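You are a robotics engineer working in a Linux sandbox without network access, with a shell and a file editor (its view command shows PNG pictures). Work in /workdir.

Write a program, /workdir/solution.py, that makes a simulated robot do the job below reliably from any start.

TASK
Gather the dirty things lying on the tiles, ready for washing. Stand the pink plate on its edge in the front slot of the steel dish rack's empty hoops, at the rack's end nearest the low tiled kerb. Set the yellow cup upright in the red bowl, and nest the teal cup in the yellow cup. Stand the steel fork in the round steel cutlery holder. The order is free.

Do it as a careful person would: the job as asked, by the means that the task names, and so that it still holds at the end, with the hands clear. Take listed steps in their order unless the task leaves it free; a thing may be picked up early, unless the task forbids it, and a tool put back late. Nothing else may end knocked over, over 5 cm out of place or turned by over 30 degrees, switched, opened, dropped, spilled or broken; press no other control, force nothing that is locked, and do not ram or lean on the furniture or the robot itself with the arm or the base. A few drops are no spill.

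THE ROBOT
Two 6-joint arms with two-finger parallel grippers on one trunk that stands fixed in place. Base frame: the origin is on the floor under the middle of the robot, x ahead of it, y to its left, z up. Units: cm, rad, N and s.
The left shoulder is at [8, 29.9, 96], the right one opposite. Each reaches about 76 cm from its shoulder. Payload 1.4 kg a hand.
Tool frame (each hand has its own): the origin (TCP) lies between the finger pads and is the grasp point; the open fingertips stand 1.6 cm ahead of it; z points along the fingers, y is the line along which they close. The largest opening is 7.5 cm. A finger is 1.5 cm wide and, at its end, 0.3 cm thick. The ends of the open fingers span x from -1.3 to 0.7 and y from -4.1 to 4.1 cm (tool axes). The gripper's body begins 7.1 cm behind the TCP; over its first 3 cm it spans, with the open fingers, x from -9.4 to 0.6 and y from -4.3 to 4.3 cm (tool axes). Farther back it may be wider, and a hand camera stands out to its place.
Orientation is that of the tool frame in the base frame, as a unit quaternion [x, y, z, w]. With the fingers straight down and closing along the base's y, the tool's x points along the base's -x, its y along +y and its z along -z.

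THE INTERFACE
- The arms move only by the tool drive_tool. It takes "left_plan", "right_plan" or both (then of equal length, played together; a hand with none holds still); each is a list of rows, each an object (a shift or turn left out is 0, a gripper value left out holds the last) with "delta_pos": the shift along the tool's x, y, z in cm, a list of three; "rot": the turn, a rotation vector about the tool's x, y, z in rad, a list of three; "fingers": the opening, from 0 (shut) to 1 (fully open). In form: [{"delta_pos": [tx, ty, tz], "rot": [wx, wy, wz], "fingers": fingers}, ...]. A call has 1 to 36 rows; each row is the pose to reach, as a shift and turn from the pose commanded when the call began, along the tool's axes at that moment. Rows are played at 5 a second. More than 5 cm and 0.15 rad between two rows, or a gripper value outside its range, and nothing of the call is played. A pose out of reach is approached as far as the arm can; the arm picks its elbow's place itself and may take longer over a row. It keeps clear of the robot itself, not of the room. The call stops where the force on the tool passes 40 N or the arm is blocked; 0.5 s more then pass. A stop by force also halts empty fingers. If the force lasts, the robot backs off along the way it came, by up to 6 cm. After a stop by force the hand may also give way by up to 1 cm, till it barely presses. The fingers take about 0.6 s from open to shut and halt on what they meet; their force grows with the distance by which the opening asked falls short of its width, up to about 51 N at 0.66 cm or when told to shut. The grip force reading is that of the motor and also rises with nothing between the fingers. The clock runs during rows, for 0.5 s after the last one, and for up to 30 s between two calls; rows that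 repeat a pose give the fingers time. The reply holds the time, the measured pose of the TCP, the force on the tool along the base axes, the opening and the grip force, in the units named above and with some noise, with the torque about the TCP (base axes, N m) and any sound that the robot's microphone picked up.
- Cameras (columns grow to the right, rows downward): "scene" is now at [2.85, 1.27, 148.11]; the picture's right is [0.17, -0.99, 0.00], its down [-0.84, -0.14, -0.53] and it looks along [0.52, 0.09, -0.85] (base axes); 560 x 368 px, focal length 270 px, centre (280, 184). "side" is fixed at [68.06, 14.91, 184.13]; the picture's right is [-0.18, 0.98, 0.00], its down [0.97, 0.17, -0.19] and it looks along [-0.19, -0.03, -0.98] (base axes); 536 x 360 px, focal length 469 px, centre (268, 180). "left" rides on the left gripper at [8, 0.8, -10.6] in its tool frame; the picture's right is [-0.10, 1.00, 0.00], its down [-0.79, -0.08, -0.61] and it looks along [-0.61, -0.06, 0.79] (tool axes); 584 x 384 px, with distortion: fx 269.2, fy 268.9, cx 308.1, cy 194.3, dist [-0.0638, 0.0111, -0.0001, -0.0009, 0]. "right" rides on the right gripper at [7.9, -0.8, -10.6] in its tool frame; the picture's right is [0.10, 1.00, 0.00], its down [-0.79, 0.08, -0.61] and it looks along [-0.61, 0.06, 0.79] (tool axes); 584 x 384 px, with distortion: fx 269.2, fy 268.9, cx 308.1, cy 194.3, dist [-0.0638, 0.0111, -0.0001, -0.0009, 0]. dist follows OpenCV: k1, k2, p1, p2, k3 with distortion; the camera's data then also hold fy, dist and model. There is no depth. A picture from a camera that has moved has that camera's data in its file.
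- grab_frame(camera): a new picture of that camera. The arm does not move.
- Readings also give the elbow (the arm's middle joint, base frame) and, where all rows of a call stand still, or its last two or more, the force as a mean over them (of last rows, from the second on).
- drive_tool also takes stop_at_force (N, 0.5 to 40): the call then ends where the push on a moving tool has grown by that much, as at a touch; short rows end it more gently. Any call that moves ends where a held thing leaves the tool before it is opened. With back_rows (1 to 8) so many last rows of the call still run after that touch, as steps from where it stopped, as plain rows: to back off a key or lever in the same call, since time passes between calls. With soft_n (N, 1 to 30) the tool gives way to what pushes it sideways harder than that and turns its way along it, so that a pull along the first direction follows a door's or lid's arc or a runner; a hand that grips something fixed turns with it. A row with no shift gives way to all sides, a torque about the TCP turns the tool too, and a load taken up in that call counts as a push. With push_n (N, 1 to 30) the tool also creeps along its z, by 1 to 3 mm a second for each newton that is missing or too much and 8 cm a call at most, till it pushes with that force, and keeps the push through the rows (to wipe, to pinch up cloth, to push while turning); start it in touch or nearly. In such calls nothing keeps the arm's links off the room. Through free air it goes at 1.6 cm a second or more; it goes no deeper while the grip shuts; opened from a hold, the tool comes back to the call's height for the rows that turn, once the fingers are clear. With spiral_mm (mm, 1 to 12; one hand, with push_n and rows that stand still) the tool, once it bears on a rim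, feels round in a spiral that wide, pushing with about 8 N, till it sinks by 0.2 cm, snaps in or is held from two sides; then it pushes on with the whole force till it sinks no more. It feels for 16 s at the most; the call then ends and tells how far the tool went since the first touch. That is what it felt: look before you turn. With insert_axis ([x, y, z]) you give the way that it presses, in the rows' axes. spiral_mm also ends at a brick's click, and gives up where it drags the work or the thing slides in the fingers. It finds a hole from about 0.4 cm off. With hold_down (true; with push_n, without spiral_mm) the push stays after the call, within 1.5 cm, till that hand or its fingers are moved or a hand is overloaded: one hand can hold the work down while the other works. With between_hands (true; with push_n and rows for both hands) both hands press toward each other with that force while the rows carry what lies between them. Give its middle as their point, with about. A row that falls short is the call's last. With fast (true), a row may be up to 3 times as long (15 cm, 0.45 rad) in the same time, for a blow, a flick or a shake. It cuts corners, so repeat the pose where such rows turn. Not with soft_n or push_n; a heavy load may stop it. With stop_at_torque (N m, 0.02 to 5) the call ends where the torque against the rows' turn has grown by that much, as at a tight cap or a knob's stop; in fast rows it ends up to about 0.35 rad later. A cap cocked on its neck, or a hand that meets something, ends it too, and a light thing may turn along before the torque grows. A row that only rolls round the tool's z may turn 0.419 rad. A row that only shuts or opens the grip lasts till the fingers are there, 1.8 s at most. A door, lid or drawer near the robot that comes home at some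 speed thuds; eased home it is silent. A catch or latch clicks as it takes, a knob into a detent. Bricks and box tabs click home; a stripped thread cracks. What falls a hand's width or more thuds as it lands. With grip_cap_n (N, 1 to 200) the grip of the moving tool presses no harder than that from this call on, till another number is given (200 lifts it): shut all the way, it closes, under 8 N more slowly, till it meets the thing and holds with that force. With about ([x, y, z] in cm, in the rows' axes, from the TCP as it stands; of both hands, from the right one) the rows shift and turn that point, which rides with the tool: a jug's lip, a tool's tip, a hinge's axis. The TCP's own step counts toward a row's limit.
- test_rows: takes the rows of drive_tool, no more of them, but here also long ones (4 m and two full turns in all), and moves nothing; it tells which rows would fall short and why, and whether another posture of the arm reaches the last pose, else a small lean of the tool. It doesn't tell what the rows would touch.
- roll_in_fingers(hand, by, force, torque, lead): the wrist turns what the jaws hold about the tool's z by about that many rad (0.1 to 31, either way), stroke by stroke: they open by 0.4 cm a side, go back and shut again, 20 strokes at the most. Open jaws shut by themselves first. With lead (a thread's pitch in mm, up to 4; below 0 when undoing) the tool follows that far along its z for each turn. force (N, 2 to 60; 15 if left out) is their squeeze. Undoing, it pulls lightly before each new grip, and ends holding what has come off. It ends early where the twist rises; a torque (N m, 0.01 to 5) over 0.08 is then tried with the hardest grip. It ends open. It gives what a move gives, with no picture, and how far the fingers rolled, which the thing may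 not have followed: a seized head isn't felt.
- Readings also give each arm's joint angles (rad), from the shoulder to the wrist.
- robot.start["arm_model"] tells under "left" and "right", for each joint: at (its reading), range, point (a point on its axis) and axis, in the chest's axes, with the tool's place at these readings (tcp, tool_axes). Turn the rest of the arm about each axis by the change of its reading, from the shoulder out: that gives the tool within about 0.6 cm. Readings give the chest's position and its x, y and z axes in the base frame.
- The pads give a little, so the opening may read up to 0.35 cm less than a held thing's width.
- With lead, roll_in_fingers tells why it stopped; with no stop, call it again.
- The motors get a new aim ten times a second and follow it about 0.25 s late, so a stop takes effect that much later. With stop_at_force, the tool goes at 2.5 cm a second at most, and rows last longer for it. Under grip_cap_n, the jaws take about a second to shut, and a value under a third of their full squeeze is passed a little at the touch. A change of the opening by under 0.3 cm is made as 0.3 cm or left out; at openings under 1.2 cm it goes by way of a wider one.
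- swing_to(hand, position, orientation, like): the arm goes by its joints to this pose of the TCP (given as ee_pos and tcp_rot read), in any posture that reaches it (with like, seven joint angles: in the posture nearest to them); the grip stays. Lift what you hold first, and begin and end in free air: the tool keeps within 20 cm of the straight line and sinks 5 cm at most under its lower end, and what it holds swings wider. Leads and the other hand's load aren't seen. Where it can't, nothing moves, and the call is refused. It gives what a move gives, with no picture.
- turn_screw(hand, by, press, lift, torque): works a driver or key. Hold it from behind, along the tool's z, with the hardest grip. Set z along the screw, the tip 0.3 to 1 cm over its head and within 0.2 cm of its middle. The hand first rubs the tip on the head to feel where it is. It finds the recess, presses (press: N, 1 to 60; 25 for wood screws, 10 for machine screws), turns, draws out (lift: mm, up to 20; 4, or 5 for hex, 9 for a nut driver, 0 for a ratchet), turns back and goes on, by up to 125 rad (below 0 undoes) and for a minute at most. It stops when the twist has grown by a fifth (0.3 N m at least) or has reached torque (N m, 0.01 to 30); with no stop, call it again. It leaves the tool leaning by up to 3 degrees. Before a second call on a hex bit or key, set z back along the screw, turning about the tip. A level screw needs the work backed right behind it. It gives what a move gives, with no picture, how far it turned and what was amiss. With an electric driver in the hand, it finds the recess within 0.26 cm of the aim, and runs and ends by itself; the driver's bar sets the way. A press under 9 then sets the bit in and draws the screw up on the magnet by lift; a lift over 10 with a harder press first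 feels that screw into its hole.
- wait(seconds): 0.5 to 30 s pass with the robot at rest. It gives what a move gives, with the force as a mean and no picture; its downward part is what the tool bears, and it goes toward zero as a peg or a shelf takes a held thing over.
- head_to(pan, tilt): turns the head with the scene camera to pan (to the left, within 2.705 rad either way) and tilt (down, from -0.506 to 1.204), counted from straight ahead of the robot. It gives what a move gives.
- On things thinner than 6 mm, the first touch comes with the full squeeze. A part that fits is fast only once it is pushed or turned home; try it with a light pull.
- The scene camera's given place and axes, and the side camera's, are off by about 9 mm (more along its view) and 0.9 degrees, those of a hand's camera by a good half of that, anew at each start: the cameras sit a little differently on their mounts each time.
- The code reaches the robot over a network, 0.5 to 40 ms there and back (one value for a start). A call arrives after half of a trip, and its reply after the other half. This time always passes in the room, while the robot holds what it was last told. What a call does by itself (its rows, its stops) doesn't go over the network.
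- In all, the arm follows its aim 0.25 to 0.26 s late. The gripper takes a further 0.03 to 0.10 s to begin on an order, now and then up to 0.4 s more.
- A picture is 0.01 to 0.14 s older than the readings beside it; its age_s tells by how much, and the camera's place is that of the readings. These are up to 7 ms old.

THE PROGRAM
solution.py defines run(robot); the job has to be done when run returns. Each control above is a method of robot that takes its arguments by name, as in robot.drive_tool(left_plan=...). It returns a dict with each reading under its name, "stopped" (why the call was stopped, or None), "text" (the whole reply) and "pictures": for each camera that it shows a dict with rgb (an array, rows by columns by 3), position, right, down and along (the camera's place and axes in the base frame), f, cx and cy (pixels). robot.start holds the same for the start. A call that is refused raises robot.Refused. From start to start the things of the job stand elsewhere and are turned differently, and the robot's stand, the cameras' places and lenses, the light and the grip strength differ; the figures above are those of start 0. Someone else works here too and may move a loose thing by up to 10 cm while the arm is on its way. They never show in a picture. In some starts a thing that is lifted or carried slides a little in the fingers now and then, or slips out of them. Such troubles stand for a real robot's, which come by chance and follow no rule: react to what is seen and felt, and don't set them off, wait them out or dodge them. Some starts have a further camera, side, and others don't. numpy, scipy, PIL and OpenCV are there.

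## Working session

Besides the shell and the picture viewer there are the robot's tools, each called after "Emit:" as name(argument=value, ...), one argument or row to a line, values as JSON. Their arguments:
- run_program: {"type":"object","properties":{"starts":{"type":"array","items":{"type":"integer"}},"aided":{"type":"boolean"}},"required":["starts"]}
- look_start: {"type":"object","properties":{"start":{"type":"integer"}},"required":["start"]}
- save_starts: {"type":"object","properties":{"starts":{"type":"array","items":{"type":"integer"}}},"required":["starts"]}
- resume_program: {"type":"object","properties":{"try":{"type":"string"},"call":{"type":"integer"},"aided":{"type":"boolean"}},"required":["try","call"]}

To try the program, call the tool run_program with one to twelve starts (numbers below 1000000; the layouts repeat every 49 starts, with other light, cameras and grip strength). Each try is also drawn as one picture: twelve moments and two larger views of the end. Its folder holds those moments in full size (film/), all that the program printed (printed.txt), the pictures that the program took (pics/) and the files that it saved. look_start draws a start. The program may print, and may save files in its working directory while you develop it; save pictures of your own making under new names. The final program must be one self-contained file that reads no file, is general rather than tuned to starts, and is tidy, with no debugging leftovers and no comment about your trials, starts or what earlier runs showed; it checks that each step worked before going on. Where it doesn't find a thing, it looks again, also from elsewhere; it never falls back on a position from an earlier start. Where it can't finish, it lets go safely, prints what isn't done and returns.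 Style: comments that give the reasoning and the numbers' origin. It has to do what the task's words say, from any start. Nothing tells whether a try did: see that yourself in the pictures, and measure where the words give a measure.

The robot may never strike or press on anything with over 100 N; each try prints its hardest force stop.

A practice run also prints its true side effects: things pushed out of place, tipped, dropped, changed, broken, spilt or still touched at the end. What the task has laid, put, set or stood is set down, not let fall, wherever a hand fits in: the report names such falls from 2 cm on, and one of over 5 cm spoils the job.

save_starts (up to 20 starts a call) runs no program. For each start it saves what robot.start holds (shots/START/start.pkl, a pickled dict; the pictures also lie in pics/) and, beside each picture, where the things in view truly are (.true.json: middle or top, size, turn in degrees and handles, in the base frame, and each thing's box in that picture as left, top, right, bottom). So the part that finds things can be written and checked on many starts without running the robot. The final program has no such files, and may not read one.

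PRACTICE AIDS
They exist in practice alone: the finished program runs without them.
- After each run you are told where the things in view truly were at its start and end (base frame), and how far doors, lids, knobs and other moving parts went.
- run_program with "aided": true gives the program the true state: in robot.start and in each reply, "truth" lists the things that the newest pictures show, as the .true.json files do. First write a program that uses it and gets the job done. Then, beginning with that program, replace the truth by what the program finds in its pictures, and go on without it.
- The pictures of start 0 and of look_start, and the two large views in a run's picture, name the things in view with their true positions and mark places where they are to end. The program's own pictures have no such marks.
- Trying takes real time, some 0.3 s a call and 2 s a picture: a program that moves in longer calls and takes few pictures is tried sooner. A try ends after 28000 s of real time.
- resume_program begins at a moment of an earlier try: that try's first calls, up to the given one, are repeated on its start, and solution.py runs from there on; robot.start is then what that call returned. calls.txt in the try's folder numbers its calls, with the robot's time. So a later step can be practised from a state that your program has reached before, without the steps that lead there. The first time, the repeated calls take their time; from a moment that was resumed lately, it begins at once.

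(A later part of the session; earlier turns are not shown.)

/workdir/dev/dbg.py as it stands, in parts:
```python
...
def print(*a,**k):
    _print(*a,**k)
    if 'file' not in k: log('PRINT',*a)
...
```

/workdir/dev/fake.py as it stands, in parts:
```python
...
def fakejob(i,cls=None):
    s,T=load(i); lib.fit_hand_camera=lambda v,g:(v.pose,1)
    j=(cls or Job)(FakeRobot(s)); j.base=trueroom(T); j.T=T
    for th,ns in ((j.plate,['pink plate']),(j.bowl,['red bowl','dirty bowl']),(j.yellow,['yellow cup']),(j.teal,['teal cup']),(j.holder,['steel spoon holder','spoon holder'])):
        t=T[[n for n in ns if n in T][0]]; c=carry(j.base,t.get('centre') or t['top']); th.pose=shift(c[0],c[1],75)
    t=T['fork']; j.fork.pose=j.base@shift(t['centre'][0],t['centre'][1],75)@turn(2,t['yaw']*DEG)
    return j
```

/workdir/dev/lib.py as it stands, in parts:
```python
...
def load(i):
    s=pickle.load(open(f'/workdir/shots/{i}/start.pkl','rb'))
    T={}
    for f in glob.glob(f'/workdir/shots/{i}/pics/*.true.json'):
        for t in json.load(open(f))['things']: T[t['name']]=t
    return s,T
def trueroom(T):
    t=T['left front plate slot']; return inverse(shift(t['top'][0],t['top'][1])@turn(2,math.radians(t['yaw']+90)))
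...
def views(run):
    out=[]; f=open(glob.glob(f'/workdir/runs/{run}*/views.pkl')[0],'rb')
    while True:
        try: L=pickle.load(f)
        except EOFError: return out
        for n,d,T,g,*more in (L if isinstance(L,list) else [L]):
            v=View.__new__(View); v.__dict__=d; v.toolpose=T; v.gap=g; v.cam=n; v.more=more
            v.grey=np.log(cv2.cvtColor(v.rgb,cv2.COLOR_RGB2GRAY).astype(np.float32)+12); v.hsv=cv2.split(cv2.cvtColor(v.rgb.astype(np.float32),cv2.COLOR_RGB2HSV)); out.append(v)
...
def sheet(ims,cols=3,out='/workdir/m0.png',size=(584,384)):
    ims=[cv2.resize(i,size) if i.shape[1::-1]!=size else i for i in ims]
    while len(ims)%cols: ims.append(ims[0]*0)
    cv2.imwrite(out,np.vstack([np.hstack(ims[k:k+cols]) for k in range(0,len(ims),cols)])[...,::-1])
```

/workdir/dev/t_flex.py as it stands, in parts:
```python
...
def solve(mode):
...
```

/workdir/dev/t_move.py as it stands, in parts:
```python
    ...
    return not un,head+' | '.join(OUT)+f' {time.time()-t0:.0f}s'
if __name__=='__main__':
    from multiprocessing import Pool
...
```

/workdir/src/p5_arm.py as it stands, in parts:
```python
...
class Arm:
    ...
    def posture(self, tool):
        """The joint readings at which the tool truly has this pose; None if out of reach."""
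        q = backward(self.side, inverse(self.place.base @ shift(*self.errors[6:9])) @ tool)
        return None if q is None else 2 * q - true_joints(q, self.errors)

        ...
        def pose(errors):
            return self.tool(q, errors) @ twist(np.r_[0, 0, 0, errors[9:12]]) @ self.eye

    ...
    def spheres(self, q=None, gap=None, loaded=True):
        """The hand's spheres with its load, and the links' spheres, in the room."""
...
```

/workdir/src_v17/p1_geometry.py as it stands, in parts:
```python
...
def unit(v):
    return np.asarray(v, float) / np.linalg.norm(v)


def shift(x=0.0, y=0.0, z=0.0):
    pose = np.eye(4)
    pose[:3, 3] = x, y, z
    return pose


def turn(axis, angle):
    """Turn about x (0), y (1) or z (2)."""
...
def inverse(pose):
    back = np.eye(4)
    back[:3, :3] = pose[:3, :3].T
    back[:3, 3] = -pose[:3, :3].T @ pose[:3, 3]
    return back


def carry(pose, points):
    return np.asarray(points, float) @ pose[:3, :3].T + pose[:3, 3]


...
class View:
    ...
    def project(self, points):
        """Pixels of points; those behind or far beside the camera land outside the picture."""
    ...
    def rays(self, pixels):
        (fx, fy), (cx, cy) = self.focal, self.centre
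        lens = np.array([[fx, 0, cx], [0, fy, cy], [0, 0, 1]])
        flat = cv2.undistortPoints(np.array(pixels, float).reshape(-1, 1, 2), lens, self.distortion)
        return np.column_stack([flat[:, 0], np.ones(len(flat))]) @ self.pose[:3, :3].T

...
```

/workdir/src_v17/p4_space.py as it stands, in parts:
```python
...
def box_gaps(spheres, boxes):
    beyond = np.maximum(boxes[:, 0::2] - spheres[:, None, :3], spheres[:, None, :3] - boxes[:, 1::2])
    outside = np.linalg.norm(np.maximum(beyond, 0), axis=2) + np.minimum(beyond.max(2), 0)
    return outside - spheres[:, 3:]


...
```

View /workdir/runs/019_start88/film.png

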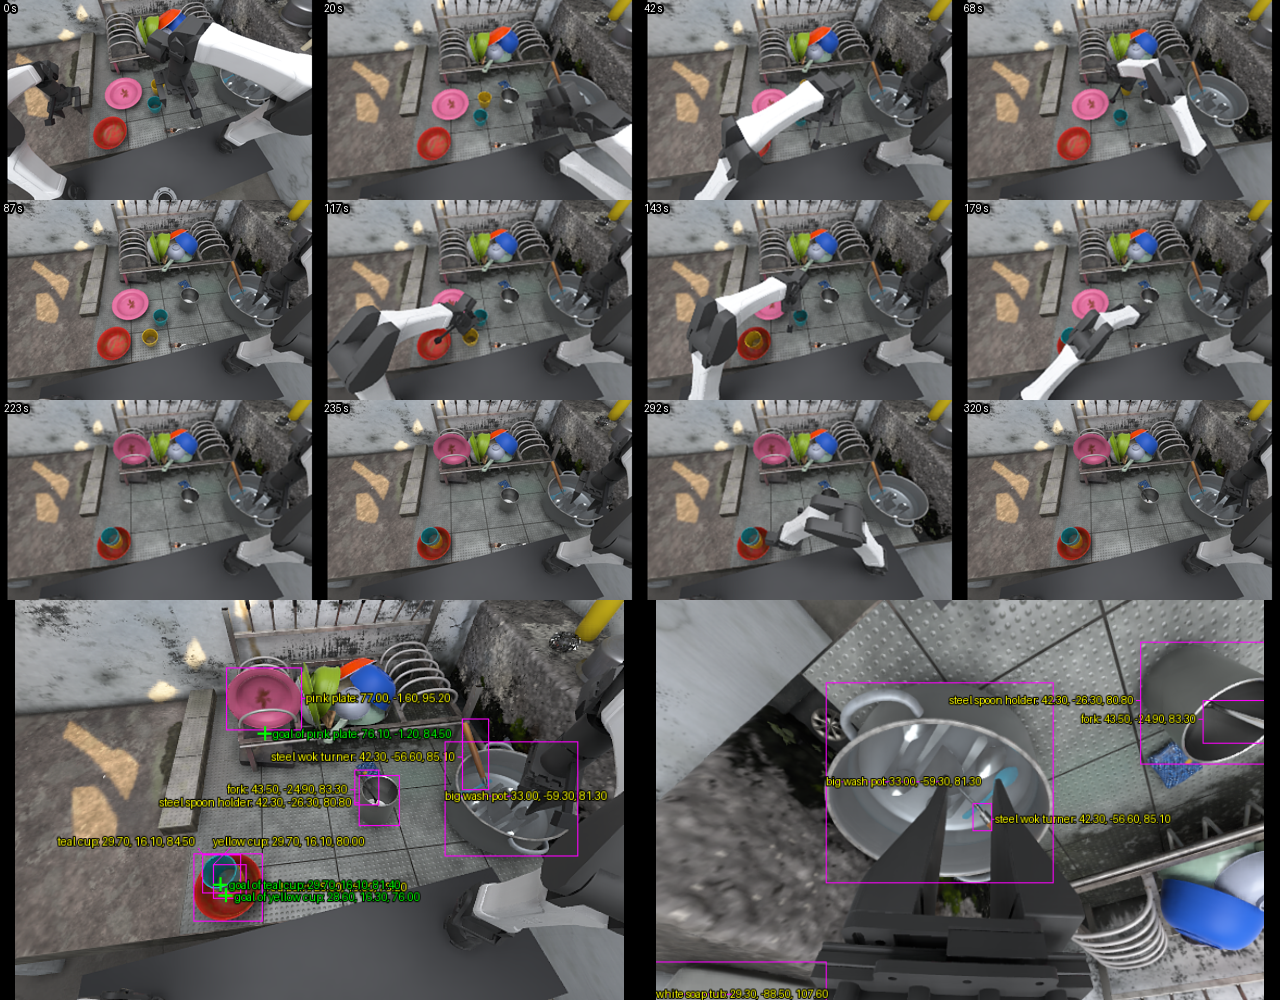

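```bash
cd /workdir && ls runs/019_start88/film runs/019_start88/pics | head -70; grep -n "" runs/019_start88/log.txt | sed -n 1,75p | cut -c1-200
```

```text
runs/019_start88/film:
00_0s.png
01_20s.png
02_42s.png
03_68s.png
04_87s.png
05_117s.png
06_143s.png
07_179s.png
08_223s.png
09_235s.png
10_292s.png
11_320s.png

runs/019_start88/pics:
000_left.json
000_left.png
000_right.json
000_right.png
000_scene.json
000_scene.png
000_side.json
000_side.png
005_scene.json
005_scene.png
008_right.json
008_right.png
010_right.json
010_right.png
013_right.json
013_right.png
015_right.json
015_right.png
018_right.json
018_right.png
020_scene.json
020_scene.png
023_left.json
023_left.png
025_left.json
025_left.png
028_left.json
028_left.png
030_left.json
030_left.png
036_right.json
036_right.png
053_scene.json
053_scene.png
057_left.json
057_left.png
063_left.json
063_left.png
065_left.json
065_left.png
073_left.json
073_left.png
086_scene.json
086_scene.png
089_left.json
089_left.png
100_left.json
100_left.png
110_scene.json
110_scene.png
112_left.json
112_left.png
119_left.json
119_left.png
123_left.json
1:>survey
2:   t=6.0 left 15 rows at [-69.28  45.23 102.31] err [ 0.02  0.28 -0.  ] 0.3 deg F [ 0.7 -1.  -0.6] gap 7.5 0.1 slack 0.09  
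3:   t=8.8 right 11 rows at [-49.65 -46.31 102.43] err [-0.02 -0.01  0.11] 0.4 deg F [ 4.5 -1.2  1.8] gap 7.5 0.1 slack 0.08  
4:      TRUE pink plate [-26.8    6.42  76.7 ] tilt 0 yaw -90 [75.0, 78.5] 
5:      TRUE yellow cup [-28.45 -13.71  79.  ] tilt 0 yaw -92 [75.0, 83.0] 
6:      TRUE teal cup [-39.67  -9.9   79.  ] tilt 0 yaw -100 [75.0, 83.0] 
7:      TRUE fork [-53.99 -21.67  76.1 ] tilt 0 yaw 86 [75.0, 77.2] 
8:      TRUE steel spoon holder [-31.41 -26.95  80.8 ] tilt 0 yaw -1 [75.0, 86.5] 
9:      TRUE red bowl [-50.02  13.75  78.2 ] tilt 0 yaw 152 [75.0, 81.5] 
10:  overview 0
11:     red bowl ([-49.3, 11.6, 75.0], 1, 0) 
12:     teal cup ([-39.2, -12.0, 75.0], -3, 0) 
13:     yellow cup ([-27.6, -15.8, 75.0], -4, 0) 
14:     pink plate ([-26.2, 4.3, 75.0], -1, 0) 
15:     cutlery holder ([-30.4, -29.0, 75.0], 0, 0) 
16:     fork ([-53.5, -24.3, 75.0], 85, 0) 
17:>set_yellow
18:   t=15.0 right 22 rows at [-35.16 -13.49  90.41] err [ 0.01 -0.17  0.48] 0.4 deg F [-1.  -2.  -0.1] gap 7.5 0.1 slack 0.39  
19:  look 1 right sd 0.55
20:   t=16.7 right 3 rows at [-30.9   -7.38  89.89] err [ 0.2  -0.11 -0.04] 0.6 deg F [-10.1  -8.3  -1.4] gap 7.5 0.0 slack 0.20  
21:  look 2 right sd 0.26
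22:   t=20.5 right 15 rows at [-50.63 -34.37  98.66] err [ 0.3  -0.03  0.12] 0.4 deg F [-0.5  2.8  2.7] gap 7.5 0.1 slack 0.38  
23:  look 3 right sd 0.28
24:   t=23.8 right 13 rows at [-37.11 -13.17  89.89] err [-0.16  0.06 -0.04] 0.5 deg F [-6.4 -5.3 -0.7] gap 7.5 0.2 slack 0.26  
25:  look 4 right sd 0.16
26:>reach_for right yellow cup 
27:   t=25.5 right 6 rows at [-28.55 -12.03  87.4 ] err [-0.22  0.31 -0.3 ] 0.7 deg F [-5.4 -2.7 -0.2] gap 4.0 0.1 slack 0.56  
28:      TRUE yellow cup [-19.2  -16.14  79.  ] tilt 0 yaw -92 [75.0, 83.0] 
29:  look 5 right sd 0.17
30:>refit  yellow cup
31:!refit: the yellow cup is not where it was
32:!reach_for: the yellow cup is not where it was
33:!set_yellow: the yellow cup is not where it was
34:PRINT yellow cup: the yellow cup is not where it was
35:>recover
36:>survey
37:   t=29.9 right 19 rows at [-49.03 -49.34 102.05] err [-0.   -0.06 -0.2 ] 1.0 deg F [ 3.1 -1.6  2.8] gap 4.0 0.0 slack 0.10  
38:  overview 6
39:>look_at  
40:   t=36.5 left 29 rows at [-38.26  -1.94  95.11] err [-0.18  0.13  0.43] 0.3 deg F [-4.2  5.  -2.2] gap 7.5 0.1 slack 0.30  
41:  look 7 left sd 0.27
42:   t=40.1 left 13 rows at [-42.03  -6.12  94.04] err [ 0.12 -0.18 -0.64] 1.1 deg F [ 0.4  1.1 -1.8] gap 7.5 0.1 slack 0.38  
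43:  look 8 left sd 0.19
44:   t=41.7 left 5 rows at [-49.73 -19.    95.6 ] err [-0.08 -0.15  0.92] 1.7 deg F [-2.   3.6 -1.1] gap 7.5 0.0 slack 0.22  
45:  look 9 left sd 0.18
46:   t=45.4 left 15 rows at [-24.24  -9.14  95.91] err [-0.19  0.05 -0.08] 0.9 deg F [-9.8  8.8 -3.9] gap 7.5 0.0 slack 0.22  
47:  look 10 left sd 0.18
48:   t=55.2 left 38 rows at [-68.75  42.59 102.54] err [-0.07 -0.15  0.16] 0.1 deg F [1.4 2.1 2.4] gap 7.5 0.1 slack 0.08  
49:     red bowl ([-49.3, 11.6, 75.0], 1, 0) 
50:     teal cup ([-39.2, -11.9, 75.0], -5, 0) 
51:     yellow cup ([-18.4, -18.2, 75.0], -9, 0) 
52:     pink plate ([-26.2, 4.3, 75.0], -1, 0) 
53:     cutlery holder ([-30.4, -29.0, 75.0], 0, 0) 
54:     fork ([-53.5, -24.7, 75.0], 84, 0) 
55:>set_yellow
56:>reach_for right yellow cup 
57:   t=62.6 right 18 rows at [-21.95 -20.04  88.37] err [-0.72  0.18  0.67] 1.3 deg F [-5.4 -2.9 -0.2] gap 4.0 0.1 slack 0.38  
58:  look 11 right sd 0.17
59:>refit  yellow cup
60:     -> [-18.7  -17.89  75.39] -9
61:   t=63.8 right 3 rows at [-21.03 -19.82  86.21] err [0.49 0.15 0.42] 1.1 deg F [-0.3  0.1  2.4] gap 4.0 0.0 slack 0.43  
62:   t=64.5 right 1 rows at [-21.39 -19.94  85.78] err [ 0.13  0.03 -0.01] 0.3 deg F [ 0.9 -0.3  1.8] gap 4.0 0.0 slack 0.44  
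63:   t=65.7 right 3 rows at [-21.83 -20.09  82.27] err [-0.31 -0.13 -0.32] 1.1 deg F [1.1 0.2 1.1] gap 4.0 0.0 slack 0.47  
64:   t=68.2 fingers 0 -> 0.54 28.9 [-21.68 -20.01  82.24] F [0.2 0.2 1.7]  
65:>lift right yellow cup 
66:   t=69.7 right 5 rows at [-22.06 -20.34  85.72] err [-0.38 -0.33 -1.51] 2.0 deg F [ 0.4 -0.3 -1.6] gap 0.53 27.1 slack 0.37  
67:   t=75.7 right 26 rows at [-46.09  -6.11  86.63] err [ 0.41 -0.1   0.43] 0.9 deg F [ 5.5  2.5 -1.6] gap 0.53 27.2 slack 0.83  
68:   t=77.4 right 6 rows at [-46.19  -5.46  82.98] err [0.31 0.54 1.08] 2.0 deg F [ 0.3 -0.4  3.8] gap 0.53 27.2 slack 0.75  
69:   t=78.4 right 2 rows at [-46.14  -5.25  82.77] err [0.36 0.75 0.87] 2.4 deg F [-0.8 -3.3  6.1] gap 0.53 27.7 slack 0.75  
70:>let_go right 
71:   t=79.5 fingers 4.0 -> 4.03 0.0 [-46.43  -5.62  82.07] F [ 1.3 -1.2  1.7]  
72:>back_out right
73:   t=81.0 right 5 rows at [-46.88  -9.97  85.57] err [-0.45 -0.26 -0.89] 1.8 deg F [ 2.8  3.  -1.5] gap 4.03 0.0 slack 0.70  
74:   t=81.9 right 1 rows at [-46.81 -10.16  85.98] err [-0.38 -0.45 -0.48] 1.4 deg F [ 1.1  1.9 -2.6] gap 4.03 0.0 slack 0.71  
75:<set_yellow cpu 4s
```

```bash
cd /workdir && ls runs/019_start88/pics/*scene.png; python3 -c "
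import cv2,glob,numpy as np
fs=sorted(glob.glob('runs/019_start88/pics/*scene.png'))[:8]
ims=[]
for f in fs:
    im=cv2.imread(f); print(im.shape)
    c=im[0:160,190:400] if '000' in f else im[20:180,190:400]
    c=cv2.resize(c,None,fx=2.1,fy=2.1,interpolation=cv2.INTER_CUBIC); cv2.putText(c,f[-13:],(5,15),0,.5,(0,255,255),1); ims.append(c)
im=cv2.imread('runs/019_start88/pics/000_side.png'); ims.append(cv2.resize(im,ims[0].shape[1::-1]))
while len(ims)%3: ims.append(ims[0]*0)
cv2.imwrite('m0.png',np.vstack([np.hstack(ims[k:k+3]) for k in range(0,len(ims),3)]))
"
```

```text
runs/019_start88/pics/000_scene.png
runs/019_start88/pics/005_scene.png
runs/019_start88/pics/020_scene.png
runs/019_start88/pics/053_scene.png
runs/019_start88/pics/086_scene.png
runs/019_start88/pics/110_scene.png
runs/019_start88/pics/149_scene.png
runs/019_start88/pics/157_scene.png
runs/019_start88/pics/177_scene.png
runs/019_start88/pics/188_scene.png
runs/019_start88/pics/197_scene.png
runs/019_start88/pics/201_scene.png
(368, 560, 3)
(368, 560, 3)
(368, 560, 3)
(368, 560, 3)
(368, 560, 3)
(368, 560, 3)
(368, 560, 3)
(368, 560, 3)
```

View /workdir/m0.png

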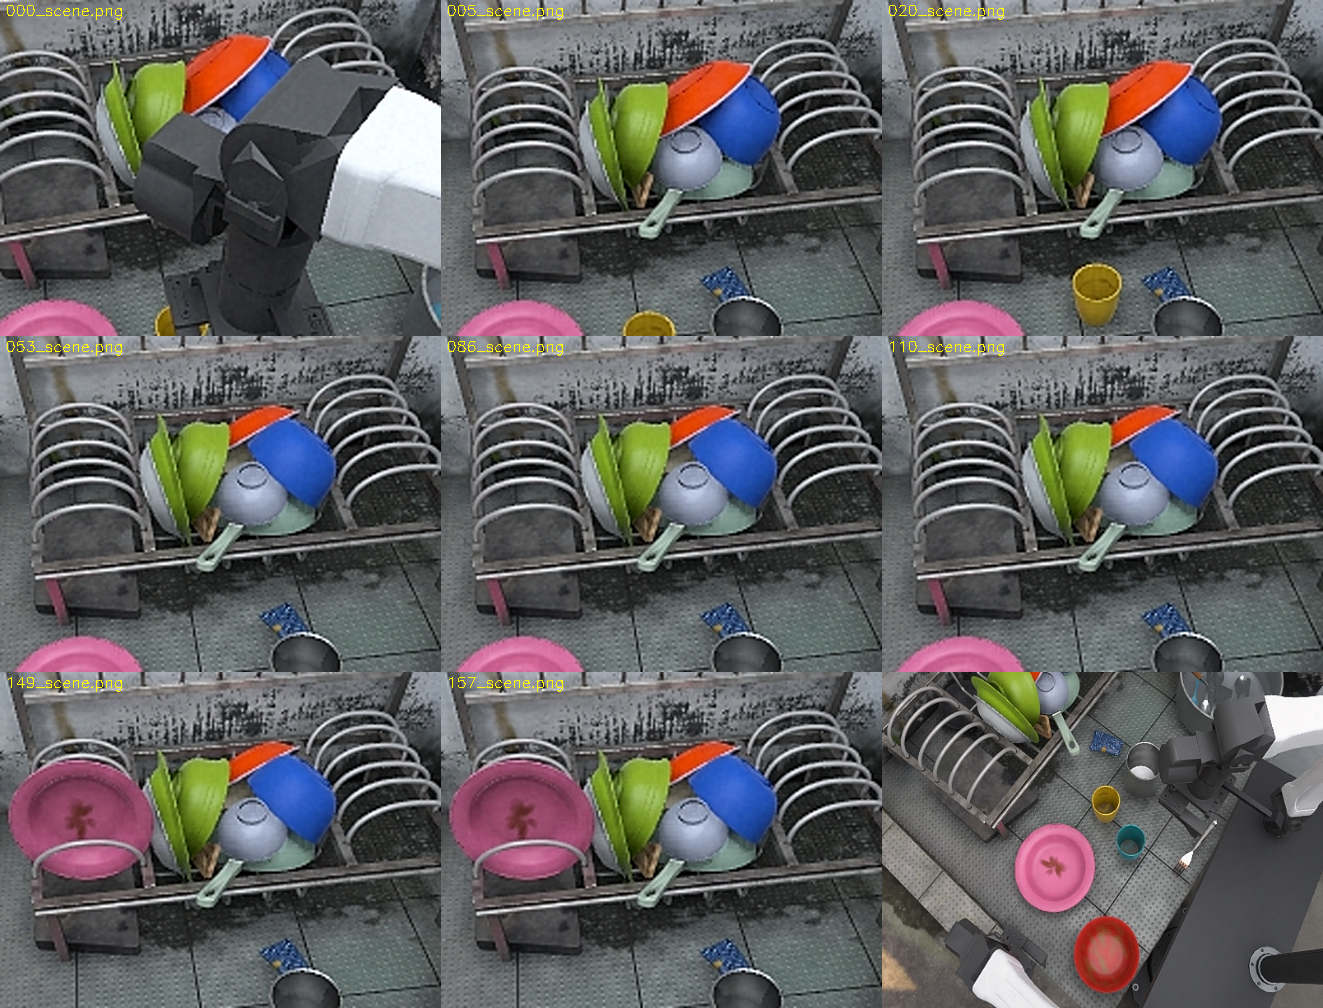

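```bash
cd /workdir && python3 -c "
import cv2,glob,numpy as np
fs=['runs/019_start88/film/02_42s.png','runs/019_start88/film/03_68s.png','runs/019_start88/pics/030_left.png','runs/019_start88/pics/036_right.png']
ims=[]
for f in fs:
    im=cv2.imread(f); print(im.shape)
    if 'film' in f:
        h,w=im.shape[:2]; im=im[int(h*.05):int(h*.65),int(w*.25):int(w*.85)]
    c=cv2.resize(im,(760,500),interpolation=cv2.INTER_CUBIC); cv2.putText(c,f[-13:],(5,15),0,.5,(0,255,255),1); ims.append(c)
cv2.imwrite('m0.png',np.vstack([np.hstack(ims[k:k+2]) for k in range(0,len(ims),2)]))
"
```

```text
(400, 640, 3)
(400, 640, 3)
(384, 584, 3)
(384, 584, 3)
```

View /workdir/m0.png

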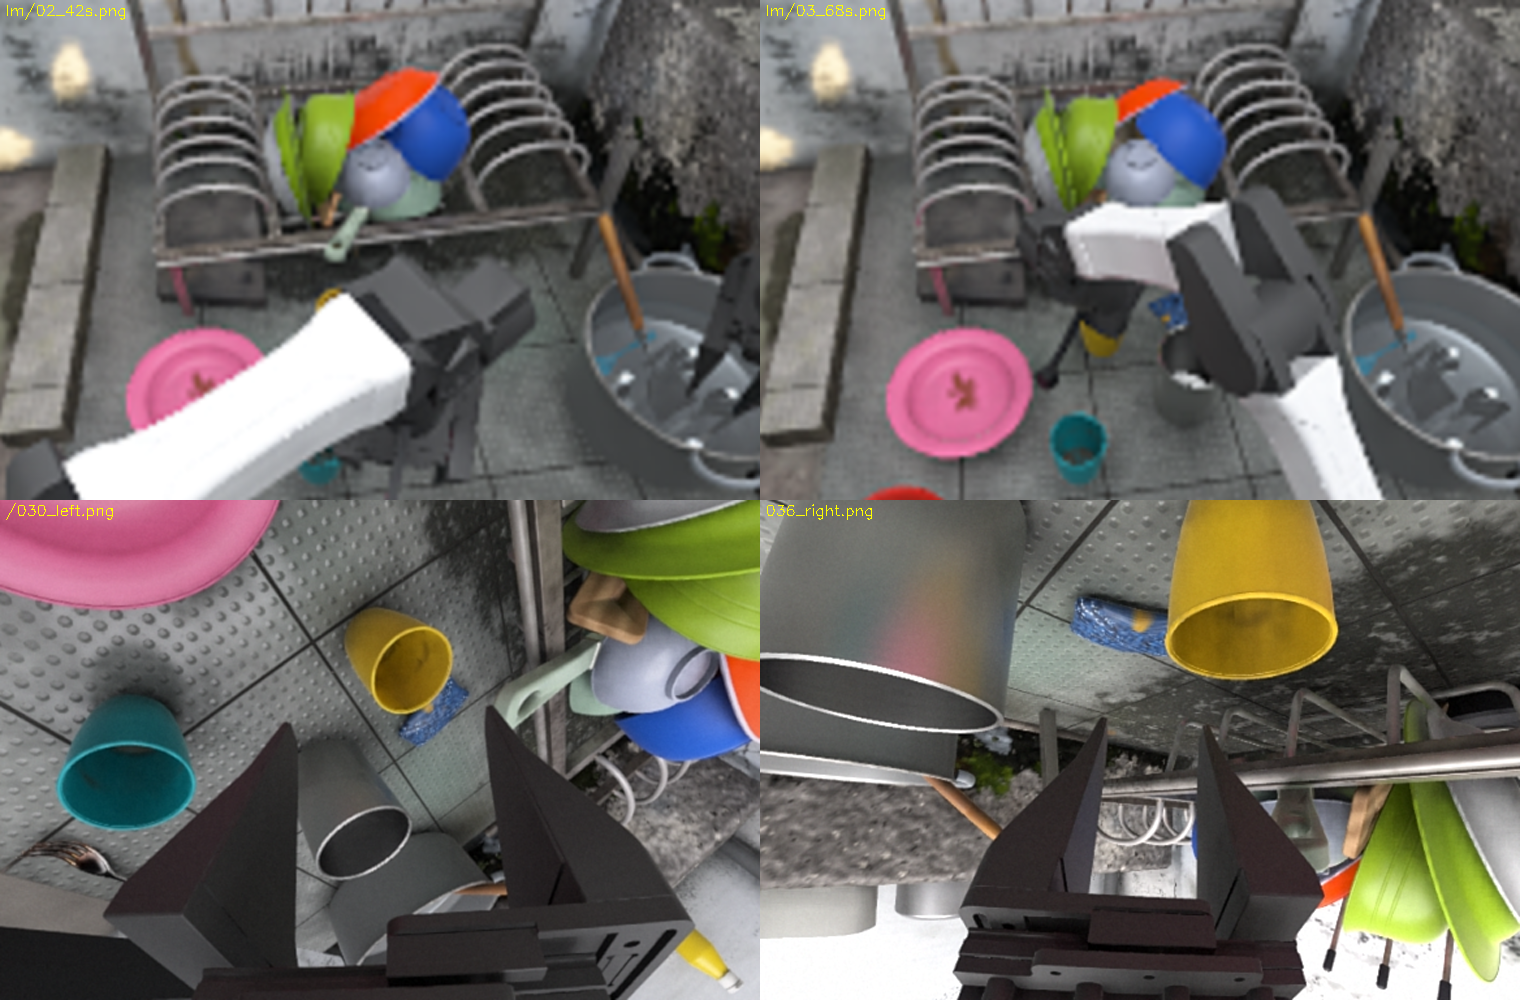

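```bash
cd /workdir/dev && cat > t_x.py <<'E'
from lib import *
V=views('019_start88')
def tri(obs):
    A=np.zeros((3,3)); b=np.zeros(3)
    for v,p in obs:
        d=unit(v.rays([p])[0]); M=np.eye(3)-np.outer(d,d); A+=M; b+=M@v.pose[:3,3]
    x=np.linalg.solve(A,b); return x,[np.linalg.norm(v.project(x)-p).round(1) for v,p in obs]
def box(im,v,b,s,o,c=(255,0,0)):
    P=np.array(list(itertools.product(b[0:2],b[2:4],b[4:6])),float)
    for i,j in itertools.combinations(range(8),2):
        if (P[i]!=P[j]).sum()==1:
            L=v.project(P[i]+np.linspace(0,1,12)[:,None]*(P[j]-P[i]))
            if (L[:,0]>-998).all(): cv2.polylines(im,[((L+.5-o)*s).astype(np.int32)],False,c,1)
if __name__=='__main__':
    ims=[]
    for k in (0,2,4,5,10,11):
        v=V[k]; c=v.project(np.array([-13,-18,93.])); s=4 if v.cam=='scene' else 2; o=np.round(c-250/s)
        im=cv2.warpAffine(v.rgb,np.array([[s,0,(0.5-o[0])*s-.5],[0,s,(0.5-o[1])*s-.5]]),(500,500),flags=cv2.INTER_CUBIC)
        box(im,v,(-16,-6,-21,-15,90,98),s,o); cv2.putText(im,f'{k} o={o} s={s}',(5,15),0,.5,(255,255,0),1); ims.append(im)
    sheet(ims,3,size=(500,500))
E
python3 t_x.py
```

```text
(no output)
```

View /workdir/m0.png

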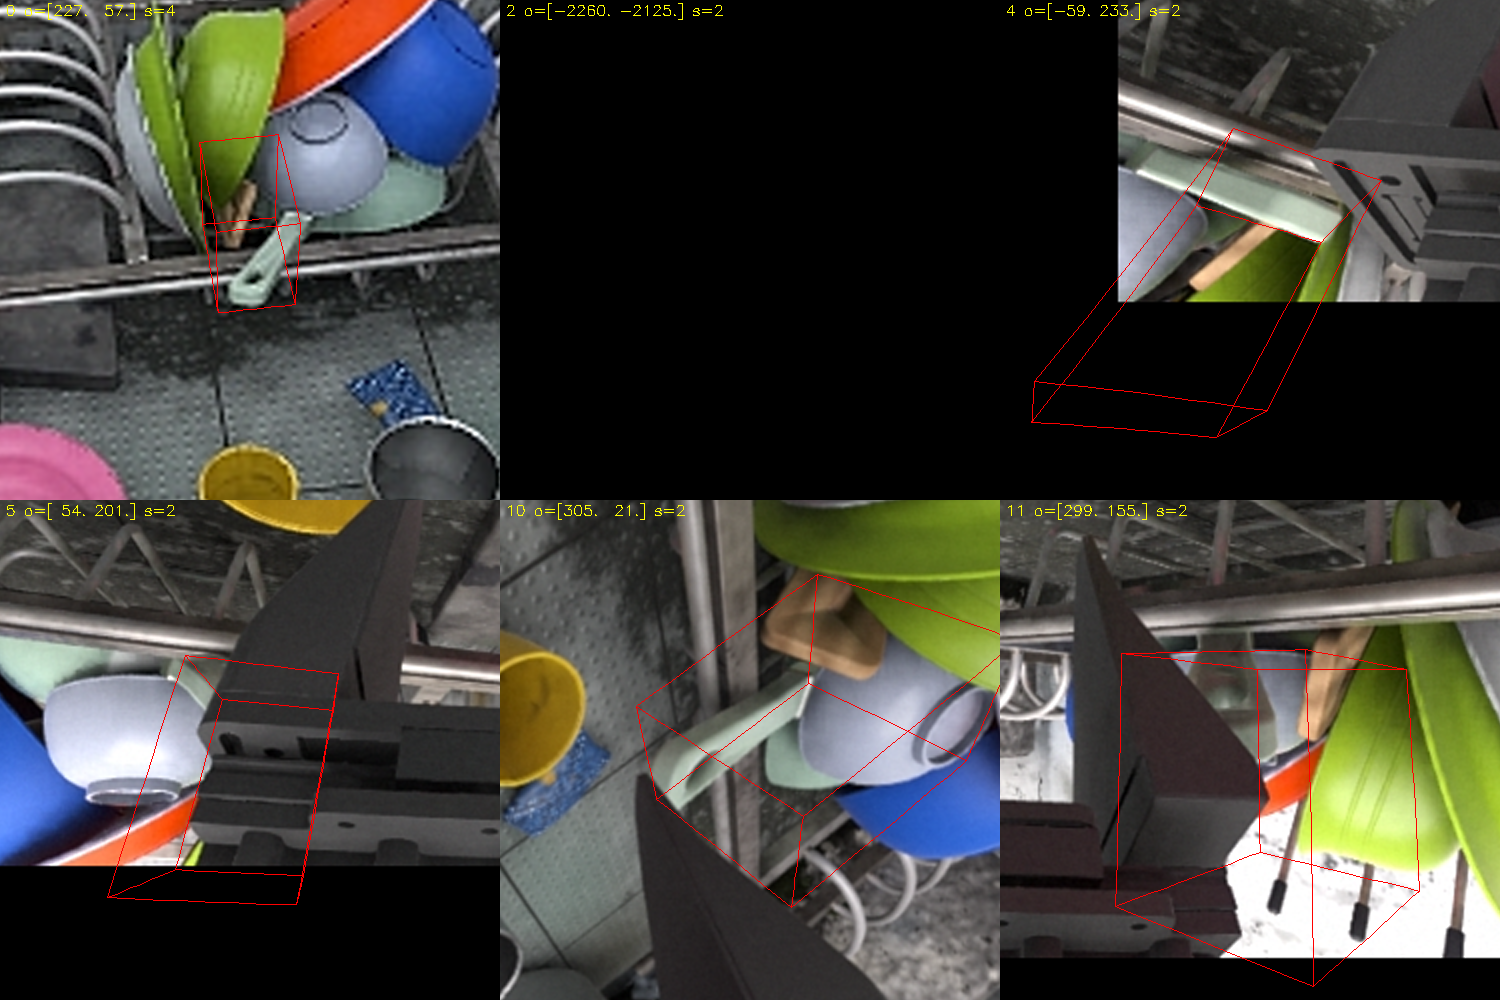

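```bash
cd /workdir && python3 -c "
import cv2,glob,numpy as np
g=lambda k:cv2.GaussianBlur(cv2.imread(f'runs/019_start88/pics/{k}_scene.png').astype(np.float32),(0,0),.6)[30:160,190:400]
a,b,c,d=g('005'),g('020'),g('053'),g('110')
ims=[cv2.resize(np.clip(x,0,255).astype(np.uint8),None,fx=3.5,fy=3.5,interpolation=cv2.INTER_CUBIC) for x in (128+4*(b-a),128+4*(c-b),128+4*(d-c),c)]
cv2.imwrite('m0.png',np.vstack([np.hstack(ims[k:k+2]) for k in range(0,len(ims),2)]))
"; sed -n 25,45p runs/019_start88/calls.txt | cut -c1-220; python3 - <<'E'
import sys; sys.path.insert(0,'/workdir/dev')
from lib import *
seen={}
for i in range(40):
    s,T=load(i); B=trueroom(T)
    for n,t in T.items():
        c=carry(B,t.get('centre') or t['top'])
        if c[0]>-14 and c[2]>80: seen.setdefault(n,[]).append((*c,*(t.get('size') or [0,0,0]),*(t.get('foot_top_z') or [0,0])))
for n,L in seen.items(): print(n,len(L),np.mean(L,0),np.std(L,0)[:3])
E
```

```text
25 53.7 s drive_tool
26 55.2 s drive_tool
27 62.6 s drive_tool
28 62.6 s grab_frame
29 63.8 s drive_tool
30 64.5 s drive_tool
31 65.7 s drive_tool
32 68.2 s drive_tool
33 69.7 s drive_tool
34 75.7 s drive_tool
35 77.4 s drive_tool
36 78.4 s drive_tool
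37 79.5 s drive_tool
38 81.0 s drive_tool
39 81.9 s drive_tool
40 86.6 s drive_tool
41 86.7 s grab_frame
42 92.3 s drive_tool
43 94.4 s drive_tool
44 94.4 s grab_frame
45 101.1 s drive_tool
left front plate slot 40 [-0.   0.  84.5 21.6  4.8  0.   0. ] [0. 0. 0.]
small white bowl 5 [ -0.1  -25.59  92.6   11.4   11.4    5.2   88.5   96.7 ] [0.15 0.05 0.  ]
mint green pan 4 [ -1.31 -24.95  88.8   36.6   20.8    5.7   80.2   97.4 ] [0.15 0.03 0.  ]
blue bowl 1 [  6.11 -36.16  94.7   15.7   15.7    7.6   86.4  102.9 ] [0. 0. 0.]
```

View /workdir/m0.png

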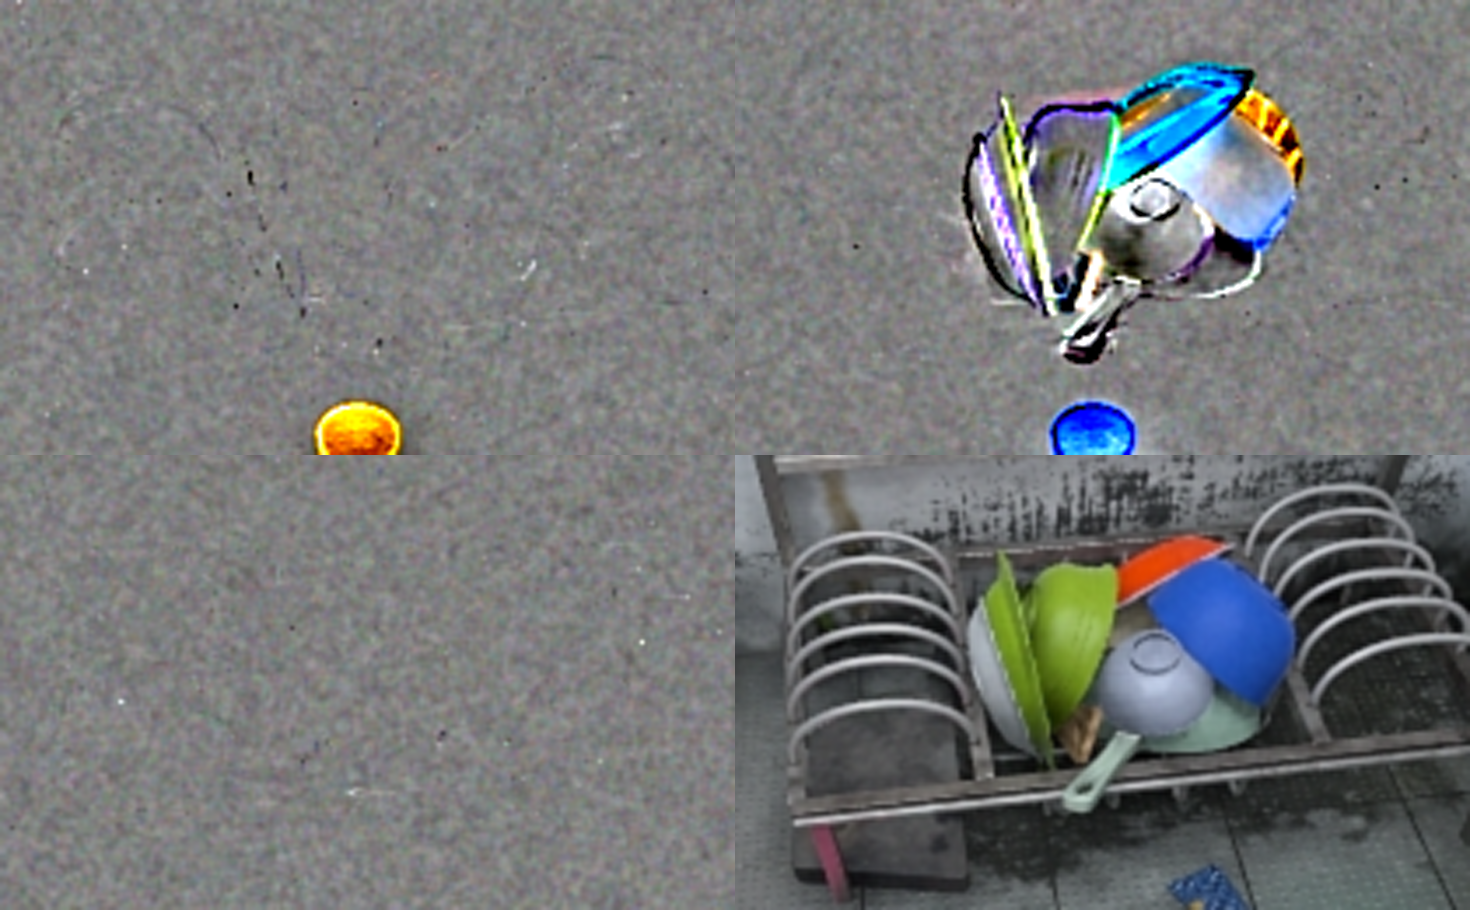

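```bash
cd /workdir/dev && cat > t_y.py <<'E'
from t_x import *
from fake import *
j=fakejob(39); print(j.base)
# base of that run from the truth: slot at (76.1,-1.2) yaw -97
j.base=inverse(shift(76.1,-1.2)@turn(2,math.radians(-97+90)))
B=np.array([(-16,-6,-21,-15,90,98),(-6, 30, -62, -9.5, 0, 104),(-11.5, 30, -62, 9.5, 0, 88.9)],float)
for k,arm,dz in ((10,0,0),(11,1,0),(11,1,-3),(11,1,-6.1)):
    a=j.arms[arm]; T=shift(z=dz)@V[k].toolpose; q=a.posture(T); h,l=a.spheres(q,V[k].gap); S=np.vstack([h,l]); g=box_gaps(S,B)
    print(k,dz,'q',q,'\n',T[:3]); 
    for b in range(3): i=g[:,b].argmin(); print('  box',b,'gap %.1f'%g[i,b],'sphere',i,len(h),S[i])
print(tri([(V[0],(227+245/4,57+295/4)),(V[4],(-59+335/2,233+225/2)),(V[10],(305+170/2,21+297/2))]))
print(tri([(V[0],(227+295/4,57+218/4)),(V[4],(-59+140/2,233+160/2)),(V[10],(305+305/2,21+185/2))]))
E
python3 t_y.py
```

```text
[[  0.99  -0.12   0.   -75.68]
 [  0.12   0.99   0.    -8.08]
 [  0.     0.     1.     0.  ]
 [  0.     0.     0.     1.  ]]
10 0 q [ 0.78  0.93  0.63  1.06  1.62 -1.26] 
 [[  0.35   0.84   0.41 -24.27]
 [  0.93  -0.26  -0.26  -9.3 ]
 [ -0.11   0.47  -0.87  95.99]]
  box 0 gap 5.6 sphere 1 34 [-21.23 -10.93  98.27   1.  ]
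  box 1 gap 14.1 sphere 0 34 [-20.57 -10.76  96.87   0.5 ]
  box 2 gap 11.6 sphere 0 34 [-20.57 -10.76  96.87   0.5 ]
11 0 q [0.41 0.74 1.22 1.06 2.28 1.42] 
 [[ -0.45   0.8    0.4  -21.93]
 [  0.61   0.6   -0.52 -20.1 ]
 [ -0.65   0.01  -0.76  88.4 ]]
  box 0 gap 1.6 sphere 9 34 [-19.01 -19.13  99.2    1.6 ]
  box 1 gap 11.4 sphere 9 34 [-19.01 -19.13  99.2    1.6 ]
  box 2 gap 7.4 sphere 1 34 [-19.9  -18.99  89.1    1.  ]
11 -3 q [0.41 0.77 1.29 0.96 2.28 1.42] 
 [[ -0.45   0.8    0.4  -21.93]
 [  0.61   0.6   -0.52 -20.1 ]
 [ -0.65   0.01  -0.76  85.4 ]]
  box 0 gap 1.4 sphere 9 34 [-19.01 -19.13  96.2    1.6 ]
  box 1 gap 11.4 sphere 9 34 [-19.01 -19.13  96.2    1.6 ]
  box 2 gap 7.2 sphere 3 34 [-19.74 -19.24  89.27   1.  ]
11 -6.1 q [0.41 0.81 1.35 0.86 2.28 1.42] 
 [[ -0.45   0.8    0.4  -21.93]
 [  0.61   0.6   -0.52 -20.1 ]
 [ -0.65   0.01  -0.76  82.3 ]]
  box 0 gap 1.4 sphere 9 34 [-19.   -19.13  93.1    1.6 ]
  box 1 gap 11.4 sphere 9 34 [-19.   -19.13  93.1    1.6 ]
  box 2 gap 7.0 sphere 6 34 [-19.38 -19.76  90.03   1.  ]
(array([-17.66, -16.54,  93.09]), [np.float64(1.5), np.float64(10.6), np.float64(5.1)])
(array([ -3.89, -23.85,  88.03]), [np.float64(2.0), np.float64(8.8), np.float64(2.0)])
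```

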